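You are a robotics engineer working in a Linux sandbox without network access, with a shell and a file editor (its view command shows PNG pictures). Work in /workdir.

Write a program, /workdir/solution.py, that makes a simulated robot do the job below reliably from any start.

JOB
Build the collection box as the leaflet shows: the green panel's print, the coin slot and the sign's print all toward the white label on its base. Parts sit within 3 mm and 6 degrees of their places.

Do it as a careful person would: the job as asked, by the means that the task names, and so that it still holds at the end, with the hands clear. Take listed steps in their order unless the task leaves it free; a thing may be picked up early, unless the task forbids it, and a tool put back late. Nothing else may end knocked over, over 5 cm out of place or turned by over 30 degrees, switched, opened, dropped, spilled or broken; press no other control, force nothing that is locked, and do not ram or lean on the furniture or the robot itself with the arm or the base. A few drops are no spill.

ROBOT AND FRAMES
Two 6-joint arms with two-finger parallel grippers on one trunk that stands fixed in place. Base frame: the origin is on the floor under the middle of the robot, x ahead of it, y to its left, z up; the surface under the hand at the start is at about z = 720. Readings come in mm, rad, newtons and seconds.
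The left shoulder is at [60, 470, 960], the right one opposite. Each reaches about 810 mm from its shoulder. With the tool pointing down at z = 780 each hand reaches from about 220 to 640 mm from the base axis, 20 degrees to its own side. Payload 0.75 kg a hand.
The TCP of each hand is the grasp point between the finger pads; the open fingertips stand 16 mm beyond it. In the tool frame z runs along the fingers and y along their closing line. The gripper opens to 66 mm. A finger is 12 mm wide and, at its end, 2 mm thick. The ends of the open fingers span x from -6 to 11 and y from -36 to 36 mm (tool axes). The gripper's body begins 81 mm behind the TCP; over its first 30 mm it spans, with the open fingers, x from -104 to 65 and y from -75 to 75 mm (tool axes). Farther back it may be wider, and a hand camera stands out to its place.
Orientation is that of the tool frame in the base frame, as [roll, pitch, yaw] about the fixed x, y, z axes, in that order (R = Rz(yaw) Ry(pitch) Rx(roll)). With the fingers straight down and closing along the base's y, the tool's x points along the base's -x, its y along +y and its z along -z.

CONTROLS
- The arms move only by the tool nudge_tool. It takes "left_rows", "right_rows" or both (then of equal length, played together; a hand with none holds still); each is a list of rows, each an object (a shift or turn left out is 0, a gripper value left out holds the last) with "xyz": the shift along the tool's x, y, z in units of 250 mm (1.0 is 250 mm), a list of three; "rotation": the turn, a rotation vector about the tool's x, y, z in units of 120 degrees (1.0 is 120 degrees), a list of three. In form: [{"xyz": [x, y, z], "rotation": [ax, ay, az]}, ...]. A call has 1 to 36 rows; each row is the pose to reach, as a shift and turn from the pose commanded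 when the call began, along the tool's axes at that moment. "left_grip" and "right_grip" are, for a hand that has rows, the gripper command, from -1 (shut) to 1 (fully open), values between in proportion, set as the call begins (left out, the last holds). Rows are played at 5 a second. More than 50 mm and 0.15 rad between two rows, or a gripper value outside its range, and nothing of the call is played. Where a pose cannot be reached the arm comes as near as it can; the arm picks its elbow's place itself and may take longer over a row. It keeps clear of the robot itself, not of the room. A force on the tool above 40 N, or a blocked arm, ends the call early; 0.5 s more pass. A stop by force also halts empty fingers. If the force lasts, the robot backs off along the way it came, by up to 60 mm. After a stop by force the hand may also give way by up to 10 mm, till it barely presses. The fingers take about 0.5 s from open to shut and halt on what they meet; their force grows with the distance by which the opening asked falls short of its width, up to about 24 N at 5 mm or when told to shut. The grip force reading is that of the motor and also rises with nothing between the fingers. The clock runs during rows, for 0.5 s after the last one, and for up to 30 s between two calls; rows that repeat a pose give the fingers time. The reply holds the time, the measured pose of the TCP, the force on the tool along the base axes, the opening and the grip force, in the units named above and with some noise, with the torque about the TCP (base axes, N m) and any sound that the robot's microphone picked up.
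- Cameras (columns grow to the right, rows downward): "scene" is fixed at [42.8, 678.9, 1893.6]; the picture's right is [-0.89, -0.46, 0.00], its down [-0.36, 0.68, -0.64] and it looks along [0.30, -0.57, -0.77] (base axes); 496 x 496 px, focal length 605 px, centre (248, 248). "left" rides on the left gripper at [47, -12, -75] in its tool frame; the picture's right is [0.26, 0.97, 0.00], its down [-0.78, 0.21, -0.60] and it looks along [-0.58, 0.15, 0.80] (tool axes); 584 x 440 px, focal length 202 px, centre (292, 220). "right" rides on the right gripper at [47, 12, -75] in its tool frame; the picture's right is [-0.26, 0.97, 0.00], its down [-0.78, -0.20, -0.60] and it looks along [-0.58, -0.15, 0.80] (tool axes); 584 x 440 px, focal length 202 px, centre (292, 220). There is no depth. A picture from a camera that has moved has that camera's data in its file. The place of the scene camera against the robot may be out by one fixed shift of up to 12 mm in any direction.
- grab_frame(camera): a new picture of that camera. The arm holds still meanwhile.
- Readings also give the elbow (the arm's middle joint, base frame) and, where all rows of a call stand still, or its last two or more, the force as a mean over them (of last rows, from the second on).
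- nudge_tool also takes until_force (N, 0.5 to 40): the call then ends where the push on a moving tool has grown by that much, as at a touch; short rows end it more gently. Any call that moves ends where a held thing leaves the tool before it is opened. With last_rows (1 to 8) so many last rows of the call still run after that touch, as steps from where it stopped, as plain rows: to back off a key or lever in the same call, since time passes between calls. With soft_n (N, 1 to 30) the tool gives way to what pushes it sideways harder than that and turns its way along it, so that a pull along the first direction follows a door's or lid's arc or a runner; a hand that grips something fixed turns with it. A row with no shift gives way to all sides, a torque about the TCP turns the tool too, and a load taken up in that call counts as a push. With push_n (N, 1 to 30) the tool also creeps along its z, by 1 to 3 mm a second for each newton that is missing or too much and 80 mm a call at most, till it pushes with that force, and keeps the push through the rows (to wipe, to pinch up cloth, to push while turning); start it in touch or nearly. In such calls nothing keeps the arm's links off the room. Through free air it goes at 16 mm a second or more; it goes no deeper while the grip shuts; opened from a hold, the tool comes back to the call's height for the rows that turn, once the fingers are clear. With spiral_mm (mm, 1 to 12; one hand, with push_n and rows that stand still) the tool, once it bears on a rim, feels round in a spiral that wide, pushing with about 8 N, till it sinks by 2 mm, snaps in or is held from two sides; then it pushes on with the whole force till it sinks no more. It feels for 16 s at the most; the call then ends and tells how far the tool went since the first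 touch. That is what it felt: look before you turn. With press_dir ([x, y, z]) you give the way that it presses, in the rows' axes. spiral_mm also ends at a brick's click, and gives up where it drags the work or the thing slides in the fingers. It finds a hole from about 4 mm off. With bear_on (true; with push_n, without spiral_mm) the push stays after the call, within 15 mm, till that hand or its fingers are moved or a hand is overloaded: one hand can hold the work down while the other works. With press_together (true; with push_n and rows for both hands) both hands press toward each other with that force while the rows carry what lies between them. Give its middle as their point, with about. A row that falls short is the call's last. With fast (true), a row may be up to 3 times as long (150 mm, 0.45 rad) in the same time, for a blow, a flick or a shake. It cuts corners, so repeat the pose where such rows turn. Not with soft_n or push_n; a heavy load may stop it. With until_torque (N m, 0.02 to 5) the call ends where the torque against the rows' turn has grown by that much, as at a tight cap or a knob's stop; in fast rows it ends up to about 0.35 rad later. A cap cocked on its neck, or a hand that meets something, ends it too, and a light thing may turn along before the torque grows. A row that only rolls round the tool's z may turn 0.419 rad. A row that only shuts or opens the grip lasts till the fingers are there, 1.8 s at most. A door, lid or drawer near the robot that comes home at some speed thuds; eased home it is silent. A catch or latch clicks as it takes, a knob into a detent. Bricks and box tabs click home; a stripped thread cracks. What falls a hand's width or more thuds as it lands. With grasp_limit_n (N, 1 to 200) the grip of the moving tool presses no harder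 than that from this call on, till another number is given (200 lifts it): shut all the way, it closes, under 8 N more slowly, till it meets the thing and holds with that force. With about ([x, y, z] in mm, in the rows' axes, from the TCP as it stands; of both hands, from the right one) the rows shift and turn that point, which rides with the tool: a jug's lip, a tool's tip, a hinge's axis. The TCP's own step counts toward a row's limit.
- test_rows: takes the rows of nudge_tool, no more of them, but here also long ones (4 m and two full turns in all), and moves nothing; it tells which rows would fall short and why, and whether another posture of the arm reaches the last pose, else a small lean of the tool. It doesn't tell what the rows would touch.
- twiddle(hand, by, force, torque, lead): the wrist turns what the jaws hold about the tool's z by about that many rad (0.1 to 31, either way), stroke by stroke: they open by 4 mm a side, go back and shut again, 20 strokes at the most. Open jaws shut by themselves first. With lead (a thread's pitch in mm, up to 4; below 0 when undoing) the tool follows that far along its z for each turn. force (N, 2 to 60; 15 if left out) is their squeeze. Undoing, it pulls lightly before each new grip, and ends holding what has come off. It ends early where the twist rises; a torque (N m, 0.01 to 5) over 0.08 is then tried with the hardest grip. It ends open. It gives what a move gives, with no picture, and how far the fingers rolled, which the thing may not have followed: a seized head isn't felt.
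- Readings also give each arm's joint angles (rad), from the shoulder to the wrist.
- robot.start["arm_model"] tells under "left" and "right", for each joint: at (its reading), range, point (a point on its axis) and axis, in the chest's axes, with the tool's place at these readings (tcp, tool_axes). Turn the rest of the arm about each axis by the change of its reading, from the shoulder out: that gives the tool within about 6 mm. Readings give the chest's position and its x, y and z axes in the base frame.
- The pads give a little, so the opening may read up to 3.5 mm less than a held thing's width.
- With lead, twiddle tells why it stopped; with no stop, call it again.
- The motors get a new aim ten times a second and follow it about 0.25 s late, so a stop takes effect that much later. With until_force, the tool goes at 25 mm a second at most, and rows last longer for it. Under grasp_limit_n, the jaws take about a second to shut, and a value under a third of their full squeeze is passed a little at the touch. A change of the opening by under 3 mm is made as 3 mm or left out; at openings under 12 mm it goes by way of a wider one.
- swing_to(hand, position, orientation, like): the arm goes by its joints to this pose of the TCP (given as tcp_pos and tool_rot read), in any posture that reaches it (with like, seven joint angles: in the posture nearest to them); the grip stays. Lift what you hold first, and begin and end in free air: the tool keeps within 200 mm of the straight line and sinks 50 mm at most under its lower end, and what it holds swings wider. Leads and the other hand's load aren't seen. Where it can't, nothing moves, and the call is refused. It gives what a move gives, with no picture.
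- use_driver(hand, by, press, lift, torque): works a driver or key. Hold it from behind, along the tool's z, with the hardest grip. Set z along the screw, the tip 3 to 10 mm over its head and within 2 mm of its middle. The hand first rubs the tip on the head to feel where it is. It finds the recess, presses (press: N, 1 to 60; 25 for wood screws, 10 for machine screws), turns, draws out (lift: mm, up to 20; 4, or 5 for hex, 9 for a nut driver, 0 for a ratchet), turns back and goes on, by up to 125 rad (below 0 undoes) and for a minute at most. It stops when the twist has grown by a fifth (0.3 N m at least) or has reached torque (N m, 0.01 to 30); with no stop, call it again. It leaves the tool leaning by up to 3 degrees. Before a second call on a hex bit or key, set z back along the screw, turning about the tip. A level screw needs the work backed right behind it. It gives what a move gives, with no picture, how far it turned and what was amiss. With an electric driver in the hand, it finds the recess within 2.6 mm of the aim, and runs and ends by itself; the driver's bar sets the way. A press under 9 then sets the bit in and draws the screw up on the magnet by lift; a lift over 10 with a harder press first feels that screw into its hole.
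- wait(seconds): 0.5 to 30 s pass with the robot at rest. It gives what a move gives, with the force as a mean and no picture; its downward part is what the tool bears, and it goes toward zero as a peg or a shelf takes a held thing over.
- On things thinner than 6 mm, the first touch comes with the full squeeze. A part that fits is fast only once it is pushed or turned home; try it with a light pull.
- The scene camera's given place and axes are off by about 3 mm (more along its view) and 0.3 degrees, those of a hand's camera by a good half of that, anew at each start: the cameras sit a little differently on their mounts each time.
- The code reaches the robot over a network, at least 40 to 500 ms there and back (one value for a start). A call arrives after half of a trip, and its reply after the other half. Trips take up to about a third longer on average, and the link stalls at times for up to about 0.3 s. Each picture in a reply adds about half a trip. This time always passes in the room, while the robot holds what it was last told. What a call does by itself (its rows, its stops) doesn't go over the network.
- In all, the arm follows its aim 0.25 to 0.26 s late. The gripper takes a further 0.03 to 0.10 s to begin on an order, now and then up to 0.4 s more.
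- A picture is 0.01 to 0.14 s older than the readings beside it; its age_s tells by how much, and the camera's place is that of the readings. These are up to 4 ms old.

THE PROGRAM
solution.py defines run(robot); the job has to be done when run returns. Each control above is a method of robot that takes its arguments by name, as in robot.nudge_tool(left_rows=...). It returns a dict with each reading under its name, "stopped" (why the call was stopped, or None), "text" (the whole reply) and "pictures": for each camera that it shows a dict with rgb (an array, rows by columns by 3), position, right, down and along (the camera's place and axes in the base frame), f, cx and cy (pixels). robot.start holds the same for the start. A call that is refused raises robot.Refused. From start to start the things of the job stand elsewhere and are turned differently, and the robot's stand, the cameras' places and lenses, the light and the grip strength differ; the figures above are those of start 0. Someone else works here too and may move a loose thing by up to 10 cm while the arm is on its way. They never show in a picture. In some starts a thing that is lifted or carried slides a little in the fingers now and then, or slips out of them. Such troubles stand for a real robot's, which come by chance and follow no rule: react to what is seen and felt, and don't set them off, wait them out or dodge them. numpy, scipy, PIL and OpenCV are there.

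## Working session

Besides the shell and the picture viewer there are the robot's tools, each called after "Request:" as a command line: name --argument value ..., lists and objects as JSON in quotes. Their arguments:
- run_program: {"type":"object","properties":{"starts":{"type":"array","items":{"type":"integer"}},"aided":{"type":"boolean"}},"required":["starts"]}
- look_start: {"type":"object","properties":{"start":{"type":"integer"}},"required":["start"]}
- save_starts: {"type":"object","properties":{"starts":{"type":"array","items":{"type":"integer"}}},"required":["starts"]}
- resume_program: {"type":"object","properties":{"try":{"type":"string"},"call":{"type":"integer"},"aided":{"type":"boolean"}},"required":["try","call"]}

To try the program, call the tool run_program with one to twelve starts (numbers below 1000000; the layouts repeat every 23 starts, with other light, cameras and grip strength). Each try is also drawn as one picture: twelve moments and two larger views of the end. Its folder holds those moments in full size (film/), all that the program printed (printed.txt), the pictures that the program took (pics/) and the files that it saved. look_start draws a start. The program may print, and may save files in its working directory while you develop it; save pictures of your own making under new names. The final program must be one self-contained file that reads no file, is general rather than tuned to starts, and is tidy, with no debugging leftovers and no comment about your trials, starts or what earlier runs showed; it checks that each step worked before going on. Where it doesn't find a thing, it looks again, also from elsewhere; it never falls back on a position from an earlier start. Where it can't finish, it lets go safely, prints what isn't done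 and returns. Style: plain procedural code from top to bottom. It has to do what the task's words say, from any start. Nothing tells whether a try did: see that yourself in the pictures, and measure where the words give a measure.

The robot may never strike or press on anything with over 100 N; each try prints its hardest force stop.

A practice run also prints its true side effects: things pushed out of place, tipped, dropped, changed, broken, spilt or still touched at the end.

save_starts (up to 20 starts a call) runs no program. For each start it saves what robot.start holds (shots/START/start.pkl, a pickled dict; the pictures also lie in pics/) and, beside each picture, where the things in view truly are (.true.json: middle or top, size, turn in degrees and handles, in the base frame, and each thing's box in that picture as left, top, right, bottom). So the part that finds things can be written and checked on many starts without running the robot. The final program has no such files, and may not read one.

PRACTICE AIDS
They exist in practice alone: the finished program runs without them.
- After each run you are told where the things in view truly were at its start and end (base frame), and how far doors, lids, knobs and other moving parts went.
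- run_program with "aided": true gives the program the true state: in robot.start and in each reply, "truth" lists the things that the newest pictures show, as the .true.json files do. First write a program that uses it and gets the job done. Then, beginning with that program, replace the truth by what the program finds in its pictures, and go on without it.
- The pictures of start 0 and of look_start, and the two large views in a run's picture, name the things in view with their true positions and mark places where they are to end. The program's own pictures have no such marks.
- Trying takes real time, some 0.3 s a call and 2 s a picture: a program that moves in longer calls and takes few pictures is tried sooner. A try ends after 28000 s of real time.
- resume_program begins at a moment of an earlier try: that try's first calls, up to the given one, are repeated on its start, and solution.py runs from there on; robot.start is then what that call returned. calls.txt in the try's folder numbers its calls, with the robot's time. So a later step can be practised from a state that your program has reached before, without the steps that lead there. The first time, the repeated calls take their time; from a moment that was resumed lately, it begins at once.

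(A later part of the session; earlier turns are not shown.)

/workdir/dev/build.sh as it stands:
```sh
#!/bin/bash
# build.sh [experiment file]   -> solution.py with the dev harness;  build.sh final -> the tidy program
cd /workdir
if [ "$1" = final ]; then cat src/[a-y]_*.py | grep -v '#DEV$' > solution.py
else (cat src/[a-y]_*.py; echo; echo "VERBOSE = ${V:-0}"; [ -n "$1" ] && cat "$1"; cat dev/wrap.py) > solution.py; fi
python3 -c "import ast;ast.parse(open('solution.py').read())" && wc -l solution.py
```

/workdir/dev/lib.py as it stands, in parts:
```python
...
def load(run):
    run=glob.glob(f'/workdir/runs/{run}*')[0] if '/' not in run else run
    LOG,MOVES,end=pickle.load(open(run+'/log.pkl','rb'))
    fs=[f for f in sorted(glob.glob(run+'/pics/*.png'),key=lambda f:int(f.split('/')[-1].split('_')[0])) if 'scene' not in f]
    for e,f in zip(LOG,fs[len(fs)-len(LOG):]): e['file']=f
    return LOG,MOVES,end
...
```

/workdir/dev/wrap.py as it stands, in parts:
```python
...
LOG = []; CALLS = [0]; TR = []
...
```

```bash
cd /workdir/dev && export OMP_NUM_THREADS=1; cat tt.py; for a in "034_start266 234 243" "034_start297 224 233" "034_start288 230 239"; do echo $a; python3 tt.py $a | cut -c1-260; done; awk '$1>=222 && $1<=240' ../runs/034_start297/trace.txt | cut -c1-220
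```

```text
# truth of box parts in the base's frame over calls: tt.py run lo hi
from lib import *
import sys
LOG=load(sys.argv[1])[0]; lo,hi=int(sys.argv[2]),int(sys.argv[3]); prev=None
for e in LOG:
    if not lo<=e['call']<=hi or not e.get('truth'): continue
    T=e['truth']
    b=[t for t in T if 'box base' in t['name']]
    if not b: continue
    B=level(*b[0]['centre'][:2],720,b[0]['yaw'])
    s=''
    for t in T:
        if any(k in t['name'] for k in ('grooved','panel','pane','lid','egg')) and 'block' not in t['name']:
            p=apply(inv(B),t['centre'])
            if norm(p[:2])<100: s+=' %s(%.0f,%.0f,%.0f t%s y%.0f)'%(t['name'][0]+t['name'].split()[-1][:2],*p,t['tilt'],(t['yaw']-b[0]['yaw']+45)%90-45)
    if s!=prev and (len(sys.argv)<5 or e['hand'][0]==sys.argv[4]): print(e['call'],e['hand'][0],s)
    prev=s
034_start266 234 243
234 r  gpo(48,-47,66 t0 y0) gpo(48,47,66 t2 y0) gpo(-48,-48,66 t0 y-1) gpo(-50,48,66 t1 y0) bpa(4,45,164 t5 y0)
237 r  gpo(48,-47,66 t0 y0) gpo(48,48,66 t1 y0) gpo(-48,-48,66 t0 y-1) gpo(-50,48,66 t2 y0) bpa(1,50,134 t1 y-1)
240 r  gpo(48,-47,66 t0 y0) gpo(48,48,66 t0 y0) gpo(-48,-48,66 t0 y-1) gpo(-48,48,66 t0 y0) bpa(1,50,134 t1 y-1)
034_start297 224 233
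224 r  gpo(48,-48,66 t0 y0) gpo(49,47,66 t2 y0) gpo(-48,-48,66 t0 y0) gpo(-49,48,66 t1 y0) bpa(6,46,161 t4 y0)
227 r  gpo(48,-48,66 t0 y0) gpo(49,48,66 t1 y0) gpo(-48,-48,66 t0 y0) gpo(-50,48,66 t2 y0) bpa(1,50,131 t0 y0)
230 r  gpo(48,-48,66 t0 y0) gpo(49,48,66 t1 y0) gpo(-48,-48,66 t0 y0) gpo(-48,48,66 t0 y0) bpa(1,51,131 t0 y0)
034_start288 230 239
230 r  gpo(49,-47,66 t0 y0) gpo(50,48,67 t3 y0) gpo(-47,-48,66 t0 y0) gpo(-48,49,66 t0 y0) bpa(6,47,159 t3 y1)
233 r  gpo(49,-47,66 t0 y0) gpo(49,48,66 t1 y1) gpo(-47,-48,66 t0 y0) gpo(-50,49,66 t2 y1) bpa(1,50,129 t1 y1)
236 r  gpo(49,-47,66 t0 y0) gpo(50,49,66 t2 y0) gpo(-47,-48,66 t0 y0) gpo(-48,49,66 t0 y0) bpa(2,52,129 t1 y0)
222   403 fit l 0.86 base=0.87(1.9) p1=0.69(1.9) p2=0.78(2.0) p3=0.78(2.4) p4=0.72(2.2)
222   403 fit l 0.85 base=0.87(1.8) p1=0.67(1.8) p2=0.82(1.6) p3=0.74(2.1) p4=0.68(1.8)
222   403 fit l 0.85 base=0.87(1.9) p1=0.67(1.9) p2=0.82(1.6) p3=0.74(2.1) p4=0.68(1.8)
222   403 fit rl 0.91 back panel=0.86(0.5) base=0.90(3.0) p1=0.85(3.0) p2=0.90(3.1) p3=0.80(3.2) p4=0.86(3.5)
222   403    stroke (0.5, (0, -1), -5, 1) A[ 0.8 -2.  -6.3] B[ 0.3 -2.2  3.1] turn[ 6.1  6.3 -0.2] base[365.6 -25.1 -97.9]
225   410 fit l 0.86 base=0.90(0.1) p1=0.69(0.2) p2=0.72(0.1) p3=0.81(0.8) p4=0.74(0.3)
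225   410 fit l 0.88 base=0.91(1.6) p1=0.67(1.7) p2=0.77(1.6) p3=0.82(1.9) p4=0.71(1.6)
225   410 fit l 0.87 base=0.91(1.8) p1=0.67(1.9) p2=0.75(1.8) p3=0.84(2.1) p4=0.71(1.7)
225   410 fit rl 0.91 back panel=0.83(0.0) base=0.91(1.5) p1=0.87(1.6) p2=0.91(1.5) p3=0.79(1.2) p4=0.84(1.3)
225   410    stroke (0.5, (-1, 0), -12, 0.5) A[ -2.5  -1.4 -12.2] B[-2.6 -1.6 -8.3] turn[2.7 2.7 0. ] base[365.3 -25.1 -98. ]
228   418 fit l 0.89 base=0.90(0.1) p1=0.77(0.8) p2=0.79(0.1) p3=0.80(0.4) p4=0.77(0.1)
228   418 fit rl 0.90 back panel=0.84(0.4) base=0.92(1.3) p1=0.84(1.4) p2=0.91(1.4) p3=0.81(1.5) p4=0.79(1.2)
228   418    stroke (0.5, 0, -40, 0) A[ -1.7  -0.1 -39.8] B[ -1.7  -0.  -40.5] turn[ 0.1 -0.4 -0.1] base[365.4 -24.7 -98. ]
228   418 !splay 8.0
231   426 fit l 0.87 base=0.90(0.1) p1=0.68(0.1) p2=0.79(0.1) p3=0.77(0.4) p4=0.76(0.2)
231   426 fit l 0.84 base=0.83(0.7) p1=0.67(0.7) p2=0.79(0.6) p3=0.77(0.9) p4=0.71(0.7)
231   426 fit l 0.83 base=0.83(0.7) p1=0.67(0.8) p2=0.78(0.7) p3=0.77(0.9) p4=0.71(0.7)
231   426 fit rl 0.90 back panel=0.84(0.1) base=0.88(0.5) p1=0.85(0.6) p2=0.92(0.5) p3=0.82(0.6) p4=0.82(0.5)
231   426    stroke (0.5, 0, -40, 0) A[ -1.3   0.1 -40.7] B[ -1.3   0.2 -41. ] turn[-0.  -0.2 -0.1] base[365.3 -24.5 -98. ]
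239   440 fit l 0.85 base=0.85(0.4) p1=0.63(0.3) p2=0.79(0.3) p3=0.86(0.8) p4=0.71(0.5)
239   440 fit l 0.85 base=0.85(0.6) p1=0.63(0.4) p2=0.79(0.6) p3=0.86(0.9) p4=0.73(0.8)
239   440 fit l 0.85 base=0.86(0.9) p1=0.63(0.6) p2=0.78(1.1) p3=0.85(1.1) p4=0.73(1.2)
239   440 fit rl 0.92 back panel=0.86(1.7) base=0.90(1.3) p1=0.83(1.3) p2=0.92(1.1) p3=0.93(1.5) p4=0.84(1.3)
239   440 left 0.86 [-0.09  0.14  1.56]
240   440 fit l 0.85 base=0.82(0.2) p1=0.65(0.2) p2=0.82(0.2) p3=0.83(0.4) p4=0.71(0.3)
240   440 fit l 0.85 base=0.85(0.4) p1=0.65(0.1) p2=0.82(0.5) p3=0.83(0.6) p4=0.71(0.6)
240   440 fit l 0.85 base=0.85(0.8) p1=0.66(0.4) p2=0.80(1.0) p3=0.85(0.9) p4=0.71(1.1)
240   440 first pane grip [ -7.52   0.    72.55 178.46  -0.    23.49] [0.6, 0.72, 0.3, 0.34]
```

Request:
run_program --starts '[301,302,304,305,306,308,310,313,314,317,319,321]' --aided true

```text
start 301: the program ran to its end; ended at 902 s after 543 calls; force stops 0; side effects: none; picture: runs/035_start301/film.png
truly, at the start (base frame, mm): collection box base middle [543.0, -3.0, 732.0], turned -102.0 degrees; grooved post middle [400.0, -229.0, 784.0], turned 93.0 degrees; grooved post middle [403.0, -289.0, 784.0], turned -177.0 degrees; grooved post middle [405.0, -349.0, 784.0], turned 93.0 degrees; grooved post middle [408.0, -409.0, 784.0], turned 3.0 degrees; front panel middle [497.0, -252.0, 775.0], turned -81.0 degrees; side pane middle [518.0, -374.0, 775.0], turned -81.0 degrees; back panel middle [586.0, -237.0, 775.0], turned -81.0 degrees; side pane middle [602.0, -360.0, 775.0], turned -81.0 degrees; slotted lid middle [506.0, 191.0, 738.0], turned -117.0 degrees; egg-shaped sign middle [454.0, 365.0, 776.0], turned -78.0 degrees; post block middle [404.0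, -319.0, 733.0], turned -87.0 degrees; panel block middle [550.0, -306.0, 730.0], turned -81.0 degrees; cross arm middle [540.0, -550.0, 771.0], turned 0.0 degrees; branch stand middle [540.0, -550.0, 759.0], turned -90.0 degrees; candelabrum stem middle [470.0, -635.0, 772.0], turned -90.0 degrees
truly, at the end (base frame, mm): collection box base middle [366.0, -43.0, 732.0], turned -92.0 degrees; grooved post middle [317.0, -90.0, 786.0], turned -2.0 degrees; grooved post middle [413.0, -92.0, 786.0], turned 89.0 degrees; grooved post middle [319.0, 6.0, 786.0], turned -92.0 degrees; grooved post middle [415.0, 3.0, 786.0], turned 179.0 degrees; front panel middle [315.0, -41.0, 793.0], turned -92.0 degrees; side pane middle [367.0, 7.0, 793.0], turned -2.0 degrees; back panel middle [416.0, -45.0, 793.0], turned -91.0 degrees; side pane middle [364.0, -94.0, 793.0], turned -1.0 degrees; slotted lid middle [365.0, -42.0, 854.0], turned -91.0 degrees; egg-shaped sign middle [369.0, -42.0, 909.0], turned -91.0 degrees; post block middle [401.0, -321.0, 733.0], turned -87.0 degrees; sign block middle [454.0, 365.0, 729.0], turned -78.0 degrees; panel block middle [548.0, -306.0, 730.0], turned -81.0 degrees; cross arm middle [540.0, -550.0, 771.0], turned 0.0 degrees; branch stand middle [540.0, -550.0, 759.0], turned -90.0 degrees
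The collection box is built.

start 302: the program ran to its end; ended at 819 s after 573 calls; force stops 0; side effects: none; picture: runs/035_start302/film.png
truly, at the start (base frame, mm): collection box base middle [449.0, -66.0, 732.0], turned -69.0 degrees; grooved post middle [359.0, -291.0, 784.0], turned 88.0 degrees; grooved post middle [357.0, -351.0, 784.0], turned 178.0 degrees; grooved post middle [355.0, -411.0, 784.0], turned 88.0 degrees; grooved post middle [353.0, -471.0, 784.0], turned -2.0 degrees; front panel middle [463.0, -269.0, 775.0], turned -97.0 degrees; side pane middle [449.0, -392.0, 775.0], turned -97.0 degrees; back panel middle [552.0, -279.0, 775.0], turned -97.0 degrees; side pane middle [534.0, -402.0, 775.0], turned -97.0 degrees; slotted lid middle [370.0, 129.0, 738.0], turned -71.0 degrees; egg-shaped sign middle [501.0, 319.0, 776.0], turned -79.0 degrees; post block middle [356.0, -381.0, 733.0], turned -92.0 degrees; panel block middle [498.0, -335.0, 730.0], turned -97.0 degrees; cross arm middle [490.0, -600.0, 771.0], turned 0.0 degrees
truly, at the end (base frame, mm): collection box base middle [354.0, -59.0, 732.0], turned -91.0 degrees; grooved post middle [306.0, -106.0, 786.0], turned -1.0 degrees; grooved post middle [401.0, -108.0, 786.0], turned 89.0 degrees; grooved post middle [307.0, -10.0, 786.0], turned -91.0 degrees; grooved post middle [403.0, -12.0, 786.0], turned 179.0 degrees; front panel middle [304.0, -58.0, 793.0], turned -91.0 degrees; side pane middle [354.0, -8.0, 793.0], turned -1.0 degrees; back panel middle [405.0, -59.0, 793.0], turned -91.0 degrees; side pane middle [353.0, -109.0, 793.0], turned -1.0 degrees; slotted lid middle [353.0, -58.0, 854.0], turned -91.0 degrees; egg-shaped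 sign middle [359.0, -58.0, 909.0], turned -90.0 degrees; post block middle [356.0, -380.0, 733.0], turned -92.0 degrees; panel block middle [495.0, -335.0, 730.0], turned -97.0 degrees; sign block middle [501.0, 319.0, 729.0], turned -79.0 degrees; cross arm middle [490.0, -600.0, 771.0], turned 0.0 degrees; branch stand middle [490.0, -600.0, 759.0], turned -90.0 degrees
The collection box is built.

start 304: the program ran to its end; ended at 690 s after 470 calls; force stops 0; side effects: none; picture: runs/035_start304/film.png
truly, at the start (base frame, mm): collection box base middle [449.0, -89.0, 732.0], turned -104.0 degrees; grooved post middle [323.0, -239.0, 784.0], turned 107.0 degrees; grooved post middle [341.0, -297.0, 784.0], turned -163.0 degrees; grooved post middle [358.0, -354.0, 784.0], turned 107.0 degrees; grooved post middle [376.0, -411.0, 784.0], turned 17.0 degrees; front panel middle [481.0, -311.0, 775.0], turned -90.0 degrees; side pane middle [482.0, -435.0, 775.0], turned -90.0 degrees; back panel middle [571.0, -310.0, 775.0], turned -90.0 degrees; side pane middle [568.0, -434.0, 775.0], turned -90.0 degrees; slotted lid middle [459.0, 133.0, 738.0], turned -114.0 degrees; egg-shaped sign middle [514.0, 317.0, 776.0], turned -50.0 degrees; post block middle [349.0, -325.0, 733.0], turned -73.0 degrees; cross arm middle [490.0, -600.0, 771.0], turned 0.0 degrees; panel block middle [524.0, -372.0, 730.0], turned -90.0 degrees; branch stand middle [490.0, -600.0, 759.0], turned -90.0 degrees; candelabrum stem middle [420.0, -685.0, 772.0], turned -90.0 degrees
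truly, at the end (base frame, mm): collection box base middle [357.0, -52.0, 732.0], turned -92.0 degrees; grooved post middle [308.0, -99.0, 786.0], turned -2.0 degrees; grooved post middle [404.0, -102.0, 786.0], turned 88.0 degrees; front panel middle [307.0, -50.0, 793.0], turned -92.0 degrees; back panel middle [408.0, -53.0, 793.0], turned -92.0 degrees; side pane middle [355.0, -102.0, 793.0], turned -2.0 degrees; slotted lid middle [357.0, -51.0, 854.0], turned -92.0 degrees; egg-shaped sign middle [363.0, -51.0, 909.0], turned -92.0 degrees; post block middle [350.0, -326.0, 733.0], turned -73.0 degrees; sign block middle [517.0, 319.0, 729.0], turned -50.0 degrees; panel block middle [520.0, -373.0, 730.0], turned -90.0 degrees; cross arm middle [490.0, -600.0, 771.0], turned 0.0 degrees; branch stand middle [490.0, -600.0, 759.0], turned -90.0 degrees; collection box leaflet middle [708.0, 192.0, 853.0], turned -90.0 degrees
The collection box is built.

start 305: the program ran to its end; ended at 951 s after 538 calls; force stops 0; side effects: none; picture: runs/035_start305/film.png
truly, at the start (base frame, mm): collection box base middle [493.0, -11.0, 732.0], turned -110.0 degrees; grooved post middle [385.0, -235.0, 784.0], turned 112.0 degrees; grooved post middle [408.0, -291.0, 784.0], turned -158.0 degrees; grooved post middle [430.0, -346.0, 784.0], turned 112.0 degrees; grooved post middle [453.0, -402.0, 784.0], turned 22.0 degrees; front panel middle [528.0, -269.0, 775.0], turned -89.0 degrees; side pane middle [529.0, -393.0, 775.0], turned -89.0 degrees; back panel middle [618.0, -268.0, 775.0], turned -89.0 degrees; side pane middle [615.0, -392.0, 775.0], turned -89.0 degrees; slotted lid middle [514.0, 193.0, 738.0], turned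 -90.0 degrees; egg-shaped sign middle [407.0, 369.0, 776.0], turned -65.0 degrees; post block middle [419.0, -319.0, 733.0], turned -68.0 degrees; cross arm middle [540.0, -550.0, 771.0], turned 0.0 degrees; panel block middle [571.0, -331.0, 730.0], turned -89.0 degrees; candelabrum stem middle [470.0, -635.0, 772.0], turned -90.0 degrees; branch stand middle [540.0, -550.0, 759.0], turned -90.0 degrees
truly, at the end (base frame, mm): collection box base middle [364.0, -33.0, 732.0], turned -91.0 degrees; grooved post middle [316.0, -80.0, 786.0], turned -1.0 degrees; grooved post middle [412.0, -82.0, 786.0], turned 89.0 degrees; grooved post middle [318.0, 17.0, 786.0], turned -91.0 degrees; front panel middle [314.0, -31.0, 793.0], turned -91.0 degrees; side pane middle [365.0, 18.0, 793.0], turned -1.0 degrees; back panel middle [415.0, -34.0, 793.0], turned -91.0 degrees; side pane middle [363.0, -83.0, 793.0], turned -1.0 degrees; slotted lid middle [363.0, -32.0, 854.0], turned -91.0 degrees; egg-shaped sign middle [369.0, -32.0, 909.0], turned -90.0 degrees; post block middle [415.0, -320.0, 733.0], turned -68.0 degrees; sign block middle [409.0, 369.0, 729.0], turned -66.0 degrees; panel block middle [569.0, -331.0, 730.0], turned -89.0 degrees; cross arm middle [540.0, -550.0, 771.0], turned 0.0 degrees; branch stand middle [540.0, -550.0, 759.0], turned -90.0 degrees; candelabrum stem middle [470.0, -635.0, 772.0], turned -90.0 degrees
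The collection box is built.

start 306: the program ran to its end; ended at 768 s after 501 calls; force stops 0; side effects: none; picture: runs/035_start306/film.png
truly, at the start (base frame, mm): collection box base middle [520.0, -35.0, 732.0], turned -117.0 degrees; grooved post middle [418.0, -280.0, 784.0], turned 98.0 degrees; grooved post middle [426.0, -339.0, 784.0], turned -172.0 degrees; grooved post middle [435.0, -399.0, 784.0], turned 98.0 degrees; grooved post middle [443.0, -458.0, 784.0], turned 8.0 degrees; front panel middle [529.0, -240.0, 775.0], turned -91.0 degrees; side pane middle [527.0, -364.0, 775.0], turned -91.0 degrees; back panel middle [619.0, -242.0, 775.0], turned -91.0 degrees; side pane middle [613.0, -366.0, 775.0], turned -91.0 degrees; slotted lid middle [520.0, 164.0, 738.0], turned -92.0 degrees; egg-shaped sign middle [573.0, 326.0, 776.0], turned -77.0 degrees; post block middle [431.0, -369.0, 733.0], turned -82.0 degrees; panel block middle [571.0, -303.0, 730.0], turned -91.0 degrees; cross arm middle [540.0, -600.0, 771.0], turned 0.0 degrees; branch stand middle [540.0, -600.0, 759.0], turned -90.0 degrees; candelabrum stem middle [470.0, -685.0, 772.0], turned -90.0 degrees
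truly, at the end (base frame, mm): collection box base middle [356.0, -42.0, 732.0], turned -94.0 degrees; grooved post middle [306.0, -87.0, 786.0], turned -4.0 degrees; grooved post middle [402.0, -94.0, 786.0], turned 86.0 degrees; grooved post middle [312.0, 9.0, 786.0], turned -94.0 degrees; grooved post middle [408.0, 2.0, 786.0], turned 176.0 degrees; front panel middle [306.0, -38.0, 793.0], turned -94.0 degrees; side pane middle [360.0, 8.0, 793.0], turned -4.0 degrees; back panel middle [407.0, -46.0, 793.0], turned -94.0 degrees; side pane middle [353.0, -93.0, 793.0], turned -4.0 degrees; slotted lid middle [356.0, -42.0, 853.0], turned -94.0 degrees; egg-shaped sign middle [360.0, -42.0, 909.0], turned -93.0 degrees; post block middle [429.0, -369.0, 733.0], turned -82.0 degrees; panel block middle [566.0, -304.0, 730.0], turned -91.0 degrees; sign block middle [574.0, 326.0, 729.0], turned -77.0 degrees; cross arm middle [540.0, -600.0, 771.0], turned 0.0 degrees
The collection box is built.

start 308: the program ran to its end; ended at 869 s after 568 calls; force stops 0; side effects: none; picture: runs/035_start308/film.png
truly, at the start (base frame, mm): collection box base middle [506.0, -67.0, 732.0], turned -120.0 degrees; grooved post middle [408.0, -222.0, 784.0], turned 84.0 degrees; grooved post middle [402.0, -282.0, 784.0], turned 174.0 degrees; grooved post middle [396.0, -342.0, 784.0], turned 84.0 degrees; grooved post middle [391.0, -401.0, 784.0], turned -6.0 degrees; front panel middle [496.0, -335.0, 775.0], turned -90.0 degrees; side pane middle [496.0, -459.0, 775.0], turned -90.0 degrees; back panel middle [586.0, -335.0, 775.0], turned -90.0 degrees; side pane middle [581.0, -459.0, 775.0], turned -90.0 degrees; slotted lid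 middle [395.0, 119.0, 738.0], turned -91.0 degrees; egg-shaped sign middle [422.0, 306.0, 776.0], turned -116.0 degrees; post block middle [399.0, -312.0, 733.0], turned -96.0 degrees; panel block middle [539.0, -397.0, 730.0], turned -90.0 degrees; cross arm middle [540.0, -600.0, 771.0], turned 0.0 degrees; branch stand middle [540.0, -600.0, 759.0], turned -90.0 degrees; candelabrum stem middle [470.0, -685.0, 772.0], turned -90.0 degrees
truly, at the end (base frame, mm): collection box base middle [357.0, -58.0, 732.0], turned -101.0 degrees; grooved post middle [301.0, -96.0, 786.0], turned -12.0 degrees; grooved post middle [395.0, -115.0, 786.0], turned 78.0 degrees; grooved post middle [320.0, -2.0, 786.0], turned -102.0 degrees; grooved post middle [414.0, -21.0, 786.0], turned 169.0 degrees; front panel middle [308.0, -48.0, 793.0], turned -102.0 degrees; side pane middle [368.0, -9.0, 793.0], turned -11.0 degrees; side pane middle [347.0, -108.0, 793.0], turned -12.0 degrees; slotted lid middle [357.0, -58.0, 853.0], turned -101.0 degrees; egg-shaped sign middle [361.0, -59.0, 909.0], turned -101.0 degrees; post block middle [396.0, -313.0, 733.0], turned -95.0 degrees; sign block middle [425.0, 306.0, 729.0], turned -116.0 degrees; panel block middle [536.0, -398.0, 730.0], turned -90.0 degrees; cross arm middle [540.0, -600.0, 771.0], turned 0.0 degrees
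The collection box is built.

start 310: the program ran to its end; ended at 905 s after 557 calls; force stops 0; side effects: none; picture: runs/035_start310/film.png
truly, at the start (base frame, mm): collection box base middle [411.0, -66.0, 732.0], turned -106.0 degrees; grooved post middle [362.0, -297.0, 784.0], turned 91.0 degrees; grooved post middle [362.0, -357.0, 784.0], turned -179.0 degrees; grooved post middle [363.0, -417.0, 784.0], turned 91.0 degrees; grooved post middle [364.0, -477.0, 784.0], turned 1.0 degrees; front panel middle [452.0, -297.0, 775.0], turned -77.0 degrees; side pane middle [481.0, -417.0, 775.0], turned -77.0 degrees; back panel middle [540.0, -276.0, 775.0], turned -77.0 degrees; side pane middle [564.0, -397.0, 775.0], turned -77.0 degrees; slotted lid middle [493.0, 122.0, 738.0], turned -79.0 degrees; post block middle [363.0, -387.0, 733.0], turned -89.0 degrees; cross arm middle [490.0, -600.0, 771.0], turned 0.0 degrees; panel block middle [508.0, -347.0, 730.0], turned -77.0 degrees; branch stand middle [490.0, -600.0, 759.0], turned -90.0 degrees; candelabrum stem middle [420.0, -685.0, 772.0], turned -90.0 degrees; sign block middle [471.0, 309.0, 729.0], turned -79.0 degrees
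truly, at the end (base frame, mm): collection box base middle [354.0, -51.0, 732.0], turned -90.0 degrees; grooved post middle [306.0, -99.0, 786.0], turned 0.0 degrees; grooved post middle [402.0, -99.0, 786.0], turned 90.0 degrees; grooved post middle [306.0, -3.0, 786.0], turned -90.0 degrees; front panel middle [303.0, -51.0, 793.0], turned -90.0 degrees; back panel middle [404.0, -51.0, 793.0], turned -90.0 degrees; side pane middle [354.0, -101.0, 793.0], turned 0.0 degrees; slotted lid middle [354.0, -50.0, 854.0], turned -90.0 degrees; egg-shaped sign middle [359.0, -51.0, 909.0], turned -89.0 degrees; post block middle [363.0, -387.0, 733.0], turned -89.0 degrees; sign block middle [469.0, 309.0, 729.0], turned -79.0 degrees; panel block middle [505.0, -347.0, 730.0], turned -77.0 degrees; cross arm middle [490.0, -600.0, 771.0], turned 0.0 degrees; branch stand middle [490.0, -600.0, 759.0], turned -90.0 degrees
The collection box is built.

start 313: the program ran to its end; ended at 733 s after 455 calls; force stops 0; side effects: none; picture: runs/035_start313/film.png
truly, at the start (base frame, mm): collection box base middle [511.0, -56.0, 732.0], turned -75.0 degrees; grooved post middle [351.0, -227.0, 784.0], turned 96.0 degrees; grooved post middle [357.0, -287.0, 784.0], turned -174.0 degrees; grooved post middle [363.0, -347.0, 784.0], turned 96.0 degrees; grooved post middle [368.0, -406.0, 784.0], turned 6.0 degrees; front panel middle [501.0, -301.0, 775.0], turned -80.0 degrees; side pane middle [523.0, -423.0, 775.0], turned -80.0 degrees; back panel middle [590.0, -286.0, 775.0], turned -80.0 degrees; side pane middle [607.0, -409.0, 775.0], turned -80.0 degrees; slotted lid middle [442.0, 144.0, 738.0], turned -109.0 degrees; egg-shaped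 sign middle [450.0, 310.0, 776.0], turned -68.0 degrees; post block middle [360.0, -317.0, 733.0], turned -84.0 degrees; cross arm middle [540.0, -600.0, 771.0], turned 0.0 degrees; panel block middle [554.0, -355.0, 730.0], turned -80.0 degrees; candelabrum stem middle [470.0, -685.0, 772.0], turned -90.0 degrees; branch stand middle [540.0, -600.0, 759.0], turned -90.0 degrees
truly, at the end (base frame, mm): collection box base middle [360.0, -40.0, 732.0], turned -91.0 degrees; grooved post middle [312.0, -88.0, 786.0], turned -1.0 degrees; grooved post middle [408.0, -89.0, 786.0], turned 90.0 degrees; front panel middle [310.0, -39.0, 793.0], turned -91.0 degrees; side pane middle [360.0, 10.0, 793.0], turned 0.0 degrees; back panel middle [411.0, -40.0, 793.0], turned -90.0 degrees; side pane middle [360.0, -90.0, 793.0], turned -1.0 degrees; slotted lid middle [360.0, -40.0, 854.0], turned -91.0 degrees; egg-shaped sign middle [364.0, -40.0, 909.0], turned -90.0 degrees; post block middle [359.0, -317.0, 733.0], turned -85.0 degrees; panel block middle [554.0, -355.0, 730.0], turned -80.0 degrees; cross arm middle [540.0, -600.0, 771.0], turned 0.0 degrees
The collection box is built.

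start 314: the program ran to its end; ended at 839 s after 471 calls; force stops 0; side effects: none; picture: runs/035_start314/film.png
truly, at the start (base frame, mm): collection box base middle [474.0, -19.0, 732.0], turned -61.0 degrees; grooved post middle [450.0, -246.0, 784.0], turned 82.0 degrees; grooved post middle [442.0, -306.0, 784.0], turned 172.0 degrees; grooved post middle [433.0, -365.0, 784.0], turned 82.0 degrees; grooved post middle [425.0, -425.0, 784.0], turned -8.0 degrees; front panel middle [529.0, -257.0, 775.0], turned -89.0 degrees; side pane middle [530.0, -381.0, 775.0], turned -89.0 degrees; back panel middle [619.0, -256.0, 775.0], turned -89.0 degrees; side pane middle [616.0, -380.0, 775.0], turned -89.0 degrees; slotted lid middle [489.0, 200.0, 738.0], turned -79.0 degrees; egg-shaped sign middle [523.0, 345.0, 776.0], turned -76.0 degrees; post block middle [437.0, -336.0, 733.0], turned -98.0 degrees; panel block middle [573.0, -318.0, 730.0], turned -89.0 degrees; cross arm middle [540.0, -550.0, 771.0], turned 0.0 degrees; branch stand middle [540.0, -550.0, 759.0], turned -90.0 degrees; candelabrum stem middle [470.0, -635.0, 772.0], turned -90.0 degrees
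truly, at the end (base frame, mm): collection box base middle [357.0, -35.0, 732.0], turned -86.0 degrees; grooved post middle [313.0, -87.0, 786.0], turned 4.0 degrees; grooved post middle [409.0, -79.0, 786.0], turned 95.0 degrees; grooved post middle [402.0, 17.0, 786.0], turned -176.0 degrees; front panel middle [307.0, -38.0, 793.0], turned -86.0 degrees; back panel middle [408.0, -31.0, 793.0], turned -85.0 degrees; side pane middle [361.0, -85.0, 793.0], turned 4.0 degrees; slotted lid middle [357.0, -35.0, 853.0], turned -86.0 degrees; egg-shaped sign middle [363.0, -34.0, 909.0], turned -85.0 degrees; post block middle [431.0, -339.0, 733.0], turned -99.0 degrees; sign block middle [523.0, 345.0, 729.0], turned -76.0 degrees; panel block middle [570.0, -318.0, 730.0], turned -89.0 degrees; cross arm middle [540.0, -550.0, 771.0], turned 0.0 degrees; branch stand middle [540.0, -550.0, 759.0], turned -90.0 degrees; candelabrum stem middle [470.0, -635.0, 772.0], turned -90.0 degrees
The collection box is built.

start 317: the program ran to its end; ended at 779 s after 511 calls; force stops 0; side effects: none; picture: runs/035_start317/film.png
truly, at the start (base frame, mm): collection box base middle [508.0, -15.0, 732.0], turned -65.0 degrees; grooved post middle [429.0, -206.0, 784.0], turned 96.0 degrees; grooved post middle [435.0, -265.0, 784.0], turned -174.0 degrees; grooved post middle [442.0, -325.0, 784.0], turned 96.0 degrees; grooved post middle [448.0, -385.0, 784.0], turned 6.0 degrees; front panel middle [529.0, -257.0, 775.0], turned -90.0 degrees; side pane middle [528.0, -381.0, 775.0], turned -90.0 degrees; back panel middle [619.0, -257.0, 775.0], turned -90.0 degrees; side pane middle [614.0, -381.0, 775.0], turned -90.0 degrees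; slotted lid middle [450.0, 189.0, 738.0], turned -85.0 degrees; egg-shaped sign middle [426.0, 360.0, 776.0], turned -94.0 degrees; post block middle [438.0, -295.0, 733.0], turned -84.0 degrees; panel block middle [572.0, -319.0, 730.0], turned -90.0 degrees; cross arm middle [540.0, -550.0, 771.0], turned 0.0 degrees; branch stand middle [540.0, -550.0, 759.0], turned -90.0 degrees; candelabrum stem middle [470.0, -635.0, 772.0], turned -90.0 degrees
truly, at the end (base frame, mm): collection box base middle [366.0, -43.0, 732.0], turned -88.0 degrees; grooved post middle [320.0, -93.0, 786.0], turned 2.0 degrees; grooved post middle [416.0, -90.0, 786.0], turned 92.0 degrees; grooved post middle [316.0, 3.0, 786.0], turned -88.0 degrees; grooved post middle [412.0, 7.0, 786.0], turned -178.0 degrees; front panel middle [315.0, -45.0, 793.0], turned -88.0 degrees; side pane middle [364.0, 7.0, 793.0], turned 2.0 degrees; back panel middle [416.0, -41.0, 793.0], turned -88.0 degrees; side pane middle [369.0, -94.0, 793.0], turned 2.0 degrees; slotted lid middle [366.0, -43.0, 853.0], turned -88.0 degrees; egg-shaped sign middle [370.0, -43.0, 909.0], turned -87.0 degrees; post block middle [434.0, -297.0, 733.0], turned -85.0 degrees; sign block middle [429.0, 360.0, 729.0], turned -94.0 degrees; panel block middle [569.0, -319.0, 730.0], turned -91.0 degrees; cross arm middle [540.0, -550.0, 771.0], turned 0.0 degrees; branch stand middle [540.0, -550.0, 759.0], turned -90.0 degrees
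The collection box is built.

start 319: the program ran to its end; ended at 815 s after 515 calls; force stops 0; side effects: none; picture: runs/035_start319/film.png
truly, at the start (base frame, mm): collection box base middle [453.0, -20.0, 732.0], turned -94.0 degrees; grooved post middle [320.0, -259.0, 784.0], turned 81.0 degrees; grooved post middle [311.0, -318.0, 784.0], turned 171.0 degrees; grooved post middle [302.0, -377.0, 784.0], turned 81.0 degrees; grooved post middle [293.0, -436.0, 784.0], turned -9.0 degrees; front panel middle [447.0, -289.0, 775.0], turned -84.0 degrees; side pane middle [459.0, -412.0, 775.0], turned -84.0 degrees; back panel middle [536.0, -280.0, 775.0], turned -84.0 degrees; side pane middle [545.0, -404.0, 775.0], turned -84.0 degrees; slotted lid middle [436.0, 155.0, 738.0], turned -98.0 degrees; egg-shaped sign middle [529.0, 312.0, 776.0], turned -114.0 degrees; panel block middle [496.0, -346.0, 730.0], turned -84.0 degrees; post block middle [306.0, -348.0, 733.0], turned -99.0 degrees; cross arm middle [490.0, -600.0, 771.0], turned 0.0 degrees; branch stand middle [490.0, -600.0, 759.0], turned -90.0 degrees; collection box leaflet middle [695.0, 175.0, 853.0], turned -88.0 degrees
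truly, at the end (base frame, mm): collection box base middle [357.0, -39.0, 732.0], turned -91.0 degrees; grooved post middle [308.0, -86.0, 786.0], turned -2.0 degrees; grooved post middle [404.0, -89.0, 786.0], turned 89.0 degrees; grooved post middle [310.0, 10.0, 786.0], turned -92.0 degrees; grooved post middle [406.0, 7.0, 786.0], turned 179.0 degrees; front panel middle [306.0, -38.0, 793.0], turned -91.0 degrees; side pane middle [358.0, 11.0, 793.0], turned -2.0 degrees; back panel middle [407.0, -41.0, 793.0], turned -91.0 degrees; side pane middle [356.0, -90.0, 793.0], turned -1.0 degrees; slotted lid middle [356.0, -39.0, 854.0], turned -91.0 degrees; egg-shaped sign middle [360.0, -39.0, 909.0], turned -91.0 degrees; post block middle [307.0, -348.0, 733.0], turned -99.0 degrees; panel block middle [491.0, -347.0, 730.0], turned -85.0 degrees; sign block middle [529.0, 311.0, 729.0], turned -115.0 degrees; cross arm middle [490.0, -600.0, 771.0], turned 0.0 degrees; branch stand middle [490.0, -600.0, 759.0], turned -90.0 degrees
The collection box is built.

start 321: the program ran to its end; ended at 1109 s after 608 calls; force stops 0; side effects: none; picture: runs/035_start321/film.png
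truly, at the start (base frame, mm): collection box base middle [475.0, -14.0, 732.0], turned -107.0 degrees; grooved post middle [372.0, -205.0, 784.0], turned 108.0 degrees; grooved post middle [391.0, -262.0, 784.0], turned -162.0 degrees; grooved post middle [410.0, -319.0, 784.0], turned 108.0 degrees; grooved post middle [429.0, -376.0, 784.0], turned 18.0 degrees; front panel middle [512.0, -268.0, 775.0], turned -91.0 degrees; side pane middle [510.0, -392.0, 775.0], turned -91.0 degrees; back panel middle [602.0, -269.0, 775.0], turned -91.0 degrees; side pane middle [596.0, -393.0, 775.0], turned -91.0 degrees; slotted lid middle [559.0, 188.0, 738.0], turned -98.0 degrees; egg-shaped sign middle [599.0, 326.0, 776.0], turned -77.0 degrees; post block middle [400.0, -291.0, 733.0], turned -72.0 degrees; panel block middle [554.0, -331.0, 730.0], turned -91.0 degrees; cross arm middle [540.0, -550.0, 771.0], turned 0.0 degrees; branch stand middle [540.0, -550.0, 759.0], turned -90.0 degrees; candelabrum stem middle [470.0, -635.0, 772.0], turned -90.0 degrees
truly, at the end (base frame, mm): collection box base middle [364.0, -33.0, 732.0], turned -90.0 degrees; grooved post middle [316.0, -81.0, 786.0], turned 0.0 degrees; grooved post middle [412.0, -82.0, 786.0], turned 90.0 degrees; grooved post middle [317.0, 15.0, 786.0], turned -90.0 degrees; front panel middle [313.0, -33.0, 793.0], turned -90.0 degrees; back panel middle [415.0, -33.0, 793.0], turned -90.0 degrees; side pane middle [364.0, -84.0, 793.0], turned 0.0 degrees; slotted lid middle [364.0, -33.0, 854.0], turned -90.0 degrees; egg-shaped sign middle [367.0, -33.0, 909.0], turned -90.0 degrees; post block middle [397.0, -293.0, 733.0], turned -71.0 degrees; panel block middle [551.0, -331.0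, 730.0], turned -91.0 degrees; cross arm middle [540.0, -550.0, 771.0], turned 0.0 degrees; sign block middle [598.0, 326.0, 729.0], turned -76.0 degrees; branch stand middle [540.0, -550.0, 759.0], turned -90.0 degrees; candelabrum stem middle [470.0, -635.0, 772.0], turned -90.0 degrees
The collection box is built.
```

```bash
cd /workdir; cd dev && export OMP_NUM_THREADS=1; python3 sm.py 035 | sed 's/NO-[a-z]*@[0-9]* //g' | cut -c1-700; cat > t54.py <<'E'
# final sign pose: estimate against truth
from lib import *
import sys, glob, os, re
for d in sorted(sum([glob.glob('../runs/%s_*'%r) for r in sys.argv[1:]],[])):
    run=os.path.basename(d); LOG=load(run)[0]
    tr=open(d+'/trace.txt').read().split('\n')
    s0=[int(l.split()[0]) for l in tr if ' sign grip' in l]
    if not s0: continue
    out=''
    for i,l in enumerate(tr):
        w=l.split()
        if len(w)>3 and w[2]=='left' and int(w[0])>s0[0]:
            e=[e for e in LOG if e['call']==int(w[0])][0]
            t=[t for t in e['truth'] if 'egg' in t['name']]
            y=float(l.split('[')[1].rstrip(']').split()[1])
            out+=' (%.1f t%s%s)'%(y,t[0]['tilt'] if t else '?','!' if 'nothome' in tr[i+1] else '')
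    print(run,out)
E
python3 t54.py 034 035
```

```text
035_start301 drag-l drag-r | p1@53 h.. | p2@96 h.. | p3@138 h.. | p4@182 h.. | back@216 h..... | first@269 h... | second@310 h... pr0.83 | front@357 h... | lid@398 h.... h.... h... pr0.29 | sign@499 h... END@543
035_start302 drag-r | p1@35 h... | p2@81 h.. | p3@124 h.. | p4@169 h.. | back@207 h. !slid 0/7@238. h.. h. !slid 1/5@279. h... | first@308 h.... | second@357 h... pr0.93 | front@399 h.. h... | lid@463 | lid@472 refound-lid@474 | lid@475 h.... pr0.27 | sign@530 h... END@573
035_start304 drag-r | p1@31 h.. | p2@74 h.. | p3@119 h.. | p4@159 h.. | back@193 h.... | first@245 h... | second@290 h... pr0.93 | front@336 h... | lid@375 h... pr0.38 | sign@425 h... END@470
035_start305 drag-l | p1@32 h.. | p2@75 h.. | p3@120 h.. | p4@166 h.. | back@204 h... h... h... h... | first@315 h... | second@357 h... pr0.92 | front@405 h... | lid@455 h... pr0.31 | sign@499 h... END@538
035_start306 drag-r | p1@38 h.. | p2@84 h.. | p3@128 h.. | p4@171 h.. | back@210 h.... | first@262 h... | second@304 h... pr0.88 | front@355 h.... | lid@408 h... pr0.26 | sign@459 h... END@501
035_start308 drag-r GAP0.00@21 drag-r | p1@53 h.. | p2@100 h.. | p3@143 h.. | p4@182 h.. | back@215 h... | first@261 !slid 8/1@277 h... | second@304 h... pr0.92 | front@357 !slid 5/1@378 h... h... | lid@426 h.... h.. h... pr0.21 | sign@525 h... END@568
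035_start310 drag-r refound-base@15 drag-r | p1@41 h.. | p2@90 h.. | p3@133 h.. | p4@172 h.. | back@208 h.. h... h... h... | first@310 h... | second@356 h... pr0.90 | front@403 h... | lid@444 h... h... pr0.26 | sign@513 h... END@557
035_start313 drag-r | p1@29 h.. | p2@69 h.. | p3@114 h.. | p4@151 h !slid 3/1@182... | back@196 !slid 5/0@212 h... | first@237 h... | second@281 h... pr0.90 | front@325 !slid 3/3@342 !slid 3/3@346 h... | lid@370 h... pr0.26 | sign@411 h... END@455
035_start314 drag-r | p1@34 h.. | p2@73 h.. | p3@111 h.. | p4@150 h.. | back@188 h... | first@236 h... | second@281 h... pr0.92 | front@330 h.... | lid@376 h... pr0.24 | sign@425 h... END@471
035_start317 drag-r | p1@38 h.. | p2@84 h.. | p3@128 h.. | p4@167 h.. | back@206 h... h... | first@276 h... | second@322 h... pr0.87 | front@374 h... | lid@421 h... pr0.24 | sign@466 h... END@511
035_start319 drag-r | p1@33 h.. | p2@74 h.. | p3@115 h... | p4@163 h.. | back@199 h.. !slid 3/1@230. | first@239 h.... | second@283 h... pr0.88 | front@326 h... | lid@369 h... pr0.25 | sign@418 h... !nothome@462 | sign@463 h.... END@515
035_start321 drag-r | p1@36 h.. | p2@81 h.. | p3@124 h.. | p4@161 h.. | back@195 h... | first@237 h... | second@281 h... pr0.91 | front@327 h... !splay 6.5@355. !splay 6.9@358 h... !splay 6.4@379. !splay 7.4@382 h... | lid@419 h... pr0.25 | sign@473 h... !nothome@512 | sign@513 h.... !nothome@560 | sign@561 h... END@608
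034_start221  (-3.2 t4!) (1.7 t2)
034_start266  (0.0 t1)
034_start276  (-1.2 t1)
034_start277  (-0.2 t0)
034_start280  (-2.2 t2!) (-0.1 t0)
034_start284  (-0.7 t1)
034_start286  (2.5 t4!) (0.4 t0)
034_start288  (-1.4 t1)
034_start292  (0.6 t0)
034_start293  (3.3 t4!) (-2.6 t4!) (3.3 t4!) (3.0 t4!) (-0.3 t0)
034_start295  (3.1 t4!) (1.1 t1)
034_start297  (1.5 t2)
035_start301  (-0.9 t0)
035_start302  (1.1 t2)
035_start304  (1.7 t2)
035_start305  (1.5 t2)
035_start306  (-0.9 t1)
035_start308  (0.0 t0)
035_start310  (1.0 t2)
035_start313  (-0.2 t0)
035_start314  (1.6 t2)
035_start317  (0.1 t1)
035_start319  (-1.9 t2!) (0.0 t0)
035_start321  (3.3 t4!) (-2.8 t4!) (-0.0 t0)
```

```bash
cd /workdir && for f in runs/0{19,2?,3?}_*/trace.txt; do awk -v f=$(basename $(dirname $f)) '/ grip /{p=$3" "$4} /!slid/{split($4,a,"/"); if (a[1]>=7) print f, p, $1, $4} /!lost/{print f, p, $1, "LOST"}' $f; done | awk '{printf "%s; ", $0} END{print ""}' | sed 's/_start/:/g; s/ grip//g'; ls -d runs/0{19,2?,3?}_* | wc -l
```

```text
019:108 post 1 64 9/2; 019:108 first pane 278 11/1; 019:200 second pane 305 7/1; 019:208 second pane 402 9/2; 019:210 back panel 204 7/0; 019:210 first pane 251 8/1; 022:104 first pane 320 13/1; 022:204 front panel 353 14/1; 022:205 post 1 40 12/1; 022:221 front panel 349 14/6; 022:221 front panel 390 37/19; 022:221 front panel 395 38/19; 022:233 lid 441 LOST; 022:235 post 1 46 10/3; 022:235 post 3 134 13/4; 022:235 post 4 176 16/4; 026:221 post 3 131 7/2; 026:242 post 2 117 12/0; 026:244 post 1 48 10/1; 029:221 second pane 337 8/2; 029:248 sign 470 8/6; 029:255 post 1 52 14/0; 029:255 second pane 306 7/1; 030:221  396 7/35; 030:221  401 11/29; 030:221  415 10/15; 030:221  418 8/2; 031:242  391 9/29; 031:242  418 10/1; 031:242  424 17/2; 031:242  429 18/13; 032:221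 front panel 451 16/5; 032:221 front panel 461 14/1; 032:221 front panel 501 8/22; 032:221 front panel 571 8/4; 032:256 first pane 275 8/1; 032:262 lid 419 LOST; 032:262 lid 447 9/2; 033:262  419 LOST; 034:284 post 1 52 27/4; 034:295 post 2 93 8/2; 034:297 post 4 168 8/1; 035:308 first pane 277 8/1; 
86
```

```bash
cd /workdir && for f in runs/0{19,2?,3?}_*/trace.txt; do awk -v f=$(basename $(dirname $f)) '/ detect /{ if ($1>12 && $0 ~ /True/) print f, $1, $4, $5}' $f; done | awk '{printf "%s; ", $0} END{print ""}' | sed 's/_start/:/g; s/ True//g'; dev/build.sh final; python3 - <<'E'
import ast,re
s=open('/workdir/solution.py').read(); t=ast.parse(s)
names=[n.name for n in t.body if isinstance(n,ast.FunctionDef)]+[x.id for n in t.body if isinstance(n,ast.Assign) for tg in n.targets for x in ast.walk(tg) if isinstance(x,ast.Name)]
for n in names:
    if len(re.findall(r'\b'+n+r'\b',s))<2: print('unused',n)
for f in t.body:
    if isinstance(f,ast.FunctionDef):
        st={x.id for x in ast.walk(f) if isinstance(x,ast.Name) and isinstance(x.ctx,ast.Store)}|{a.arg for a in f.args.args}
        ld={x.id for x in ast.walk(f) if isinstance(x,ast.Name) and isinstance(x.ctx,ast.Load)}
        if st-ld-{'_'}: print(f.name,st-ld-{'_'})
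print([(i+1,len(l)) for i,l in enumerate(s.split('\n')) if len(l)>120])
print(re.findall(r'.*(?:note\(|DEV|truth).*',s))
E
```

```text
019:212 18 base; 019:215 13 sign block; 019:215 16 post block; 019:215 16 panel block; 022:104 13 base; 022:104 45 base; 026:233 24 base; 026:238 397 lid; 032:262 401 lid; 032:262 425 lid; 032:266 27 base; 033:262 426 lid; 034:286 19 base; 035:302 474 lid; 035:310 15 base; 
1270 solution.py
unused tilt_of
search {'score'}
detect {'suits'}
[(154, 128), (163, 124), (177, 126), (186, 124), (373, 122), (423, 121), (438, 136), (456, 126), (470, 136), (477, 131), (519, 121), (528, 124), (558, 130), (672, 133), (790, 123), (811, 121), (869, 129), (935, 129), (940, 133), (959, 130), (1000, 124), (1020, 124), (1039, 123), (1134, 127), (1162, 124), (1254, 129)]
[]
```

```bash
cd /workdir && cat dev/ed.py; awk 'length>120{print FILENAME":"FNR": "$0}' src/*.py | grep -v '#DEV$' | sed 's/^src\///'
```

```text
A,B,C,D=['/workdir/src/%s.py'%x for x in ('a_core','b_vision','c_motion','d_job')]
def sub(f,a,b,n=1):
    s=open(f).read(); assert a in s,(f,a); open(f,'w').write(s.replace(a,b,n))
def between(f,a,b,new):
    s=open(f).read(); i=s.index(a); j=s.index(b,i) if b else len(s); open(f,'w').write(s[:i]+new+s[j:])
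a_core.py:154:         edges=[edge for face in faces for edge in np.stack([face[:-1], face[1:]], axis=1)] + box_edges(oblong(18, 2), 0, 13)[:4]
a_core.py:163:         colours=[("dark", np.vstack([fringe(112, 57, 20), spots((0,), (-30, 0, 30), 20)])), ("table", fringe(134, 79, 12))])
a_core.py:177:     barrel = [(11 + 13.5 * np.cos(a), y, -48.5 + 13.5 * np.sin(a)) for a in np.arange(-60, 91, 30) * DEG for y in (7.5, 29.5)]
a_core.py:186: STOCK = {name: ("post block", level(x, 0, 6), [0.4, 0.4, 0.2, 0.4, 0.4, 0.7]) for name, x in zip(POSTS, (-90, -30, 30, 90))}
b_vision.py:18:     view = dict(hand=hand, camera=hand + " camera", f=picture["f"], centre=np.array([picture["cx"], picture["cy"]]) - 0.5,
b_vision.py:68:         seen[seen] = depth_to(camera[:3, 3], points[seen], pose, solids) > 1 - slack / norm(points[seen] - camera[:3, 3])
b_vision.py:83:     return own + [(kind, apply(world["pose"][part], points), part) for part in riders(name) for kind, points in SHAPES[part]["colours"]]
b_vision.py:101:     """Points along the thing's visible edges: pixels, normals, rates, the number on the same edge, and how broad it shows."""
b_vision.py:115:     sight = [apply(camera, np.c_[(pixels + side * normals - view["centre"]) / view["f"], np.ones(len(pixels))]) for side in (-0.4, 0.4)]
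b_vision.py:122:     return pixels, normals, pixel_rates(view, name, points, normals), np.bincount(index, minlength=1)[index], breadth(view, points)
b_vision.py:164:         places, strengths = map(np.concatenate, zip(*[edge_peaks(sample[0], *sample[2:4], reach) for sample in samples]))
b_vision.py:173:         found, information, match = align(rates, places + (rates @ now)[:, None], strengths, weights, now + scatter, widths)
b_vision.py:203:         poses.append((np.exp(scores[k, i, j]), level(middle[0] + axis[i + margin], middle[1] + axis[j + margin], TABLE, yaws[k])))
c_motion.py:49:         rows = int(np.ceil(1.3 * max(norm(pose[:3, 3] - start[:3, 3]) / pace, abs(last - first).max() / min(0.11, pace / 100), 0.1)))
d_job.py:65:         assume(part, *world["seat"][part], [0.3, 0.3, 0.2, lean, lean, 1] if part in POSTS else [2, 2, 0.5, 0.3, 0.3, 1.5])
d_job.py:86:     colours, plain = (pixels_at(view, project(view, apply(where(name), some))).clip(0) + 10 for some in (points, ground))
d_job.py:146:             clear = min(abs(apply(inv(between(start, goal, share)), others)[:, :2]).max(1).min() - 72 for share in (0.3, 0.6, 1))
d_job.py:214:         [(0, (-2.5, -1), -6, 1, -1), (0, (-2.5, -1), -11.5, 1, -1.5), (1, (-2.5, -3), -12, 0.9, 2), (1, (-2.5, -4), -12, 0.7, 3),
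d_job.py:219:         [(1, 4, -7, 0.4), (1, 2, -8, 0), (2, (3, -3), -9, 0), (2, (-3, 3), -9, 0), (2, 3, -9, 0), (2, -3, -9, 0), (2.5, 0, -9, 0)]]),
d_job.py:238:     world["seat"] = {name: ("base", place) for name, place in zip([*POSTS, *PANELS, "lid"], [*sockets, *walls, level(0, 0, 115)])}
d_job.py:279:         poses = [where(holder_of(name)) @ grip_pose(world["pose"][name][:3, 3] + (0, 0, 150), face, 0) for face in (0, 180)]
d_job.py:299:             options += [(hand, grip_pose(point, face, lean), lean, poses) for lean in (0, 8, -8, 15, -15, 22, -22, 30, -30)]
d_job.py:319:     move(hand, [raised(where(name) @ grip, clear_height() - apply(where(name) @ grip, PINCH)[2])], opening=kind["opening"])
d_job.py:417:     pose = frame(corner + (*(-lead * inset), kind["depth"] + height), (0, 0, -lead.prod() * swing / kind["half"][0] / 2 / DEG))
d_job.py:447:     miss = (apply(where(name), underside) - apply(poised(name, lead, inset, height, *tilt), underside)) @ home(name)[:3, :3]
d_job.py:543:         if survey("left", ["base", "lid", "sign block"]) and survey("right", ["post block", "panel block"]) and draw_base_near():
```

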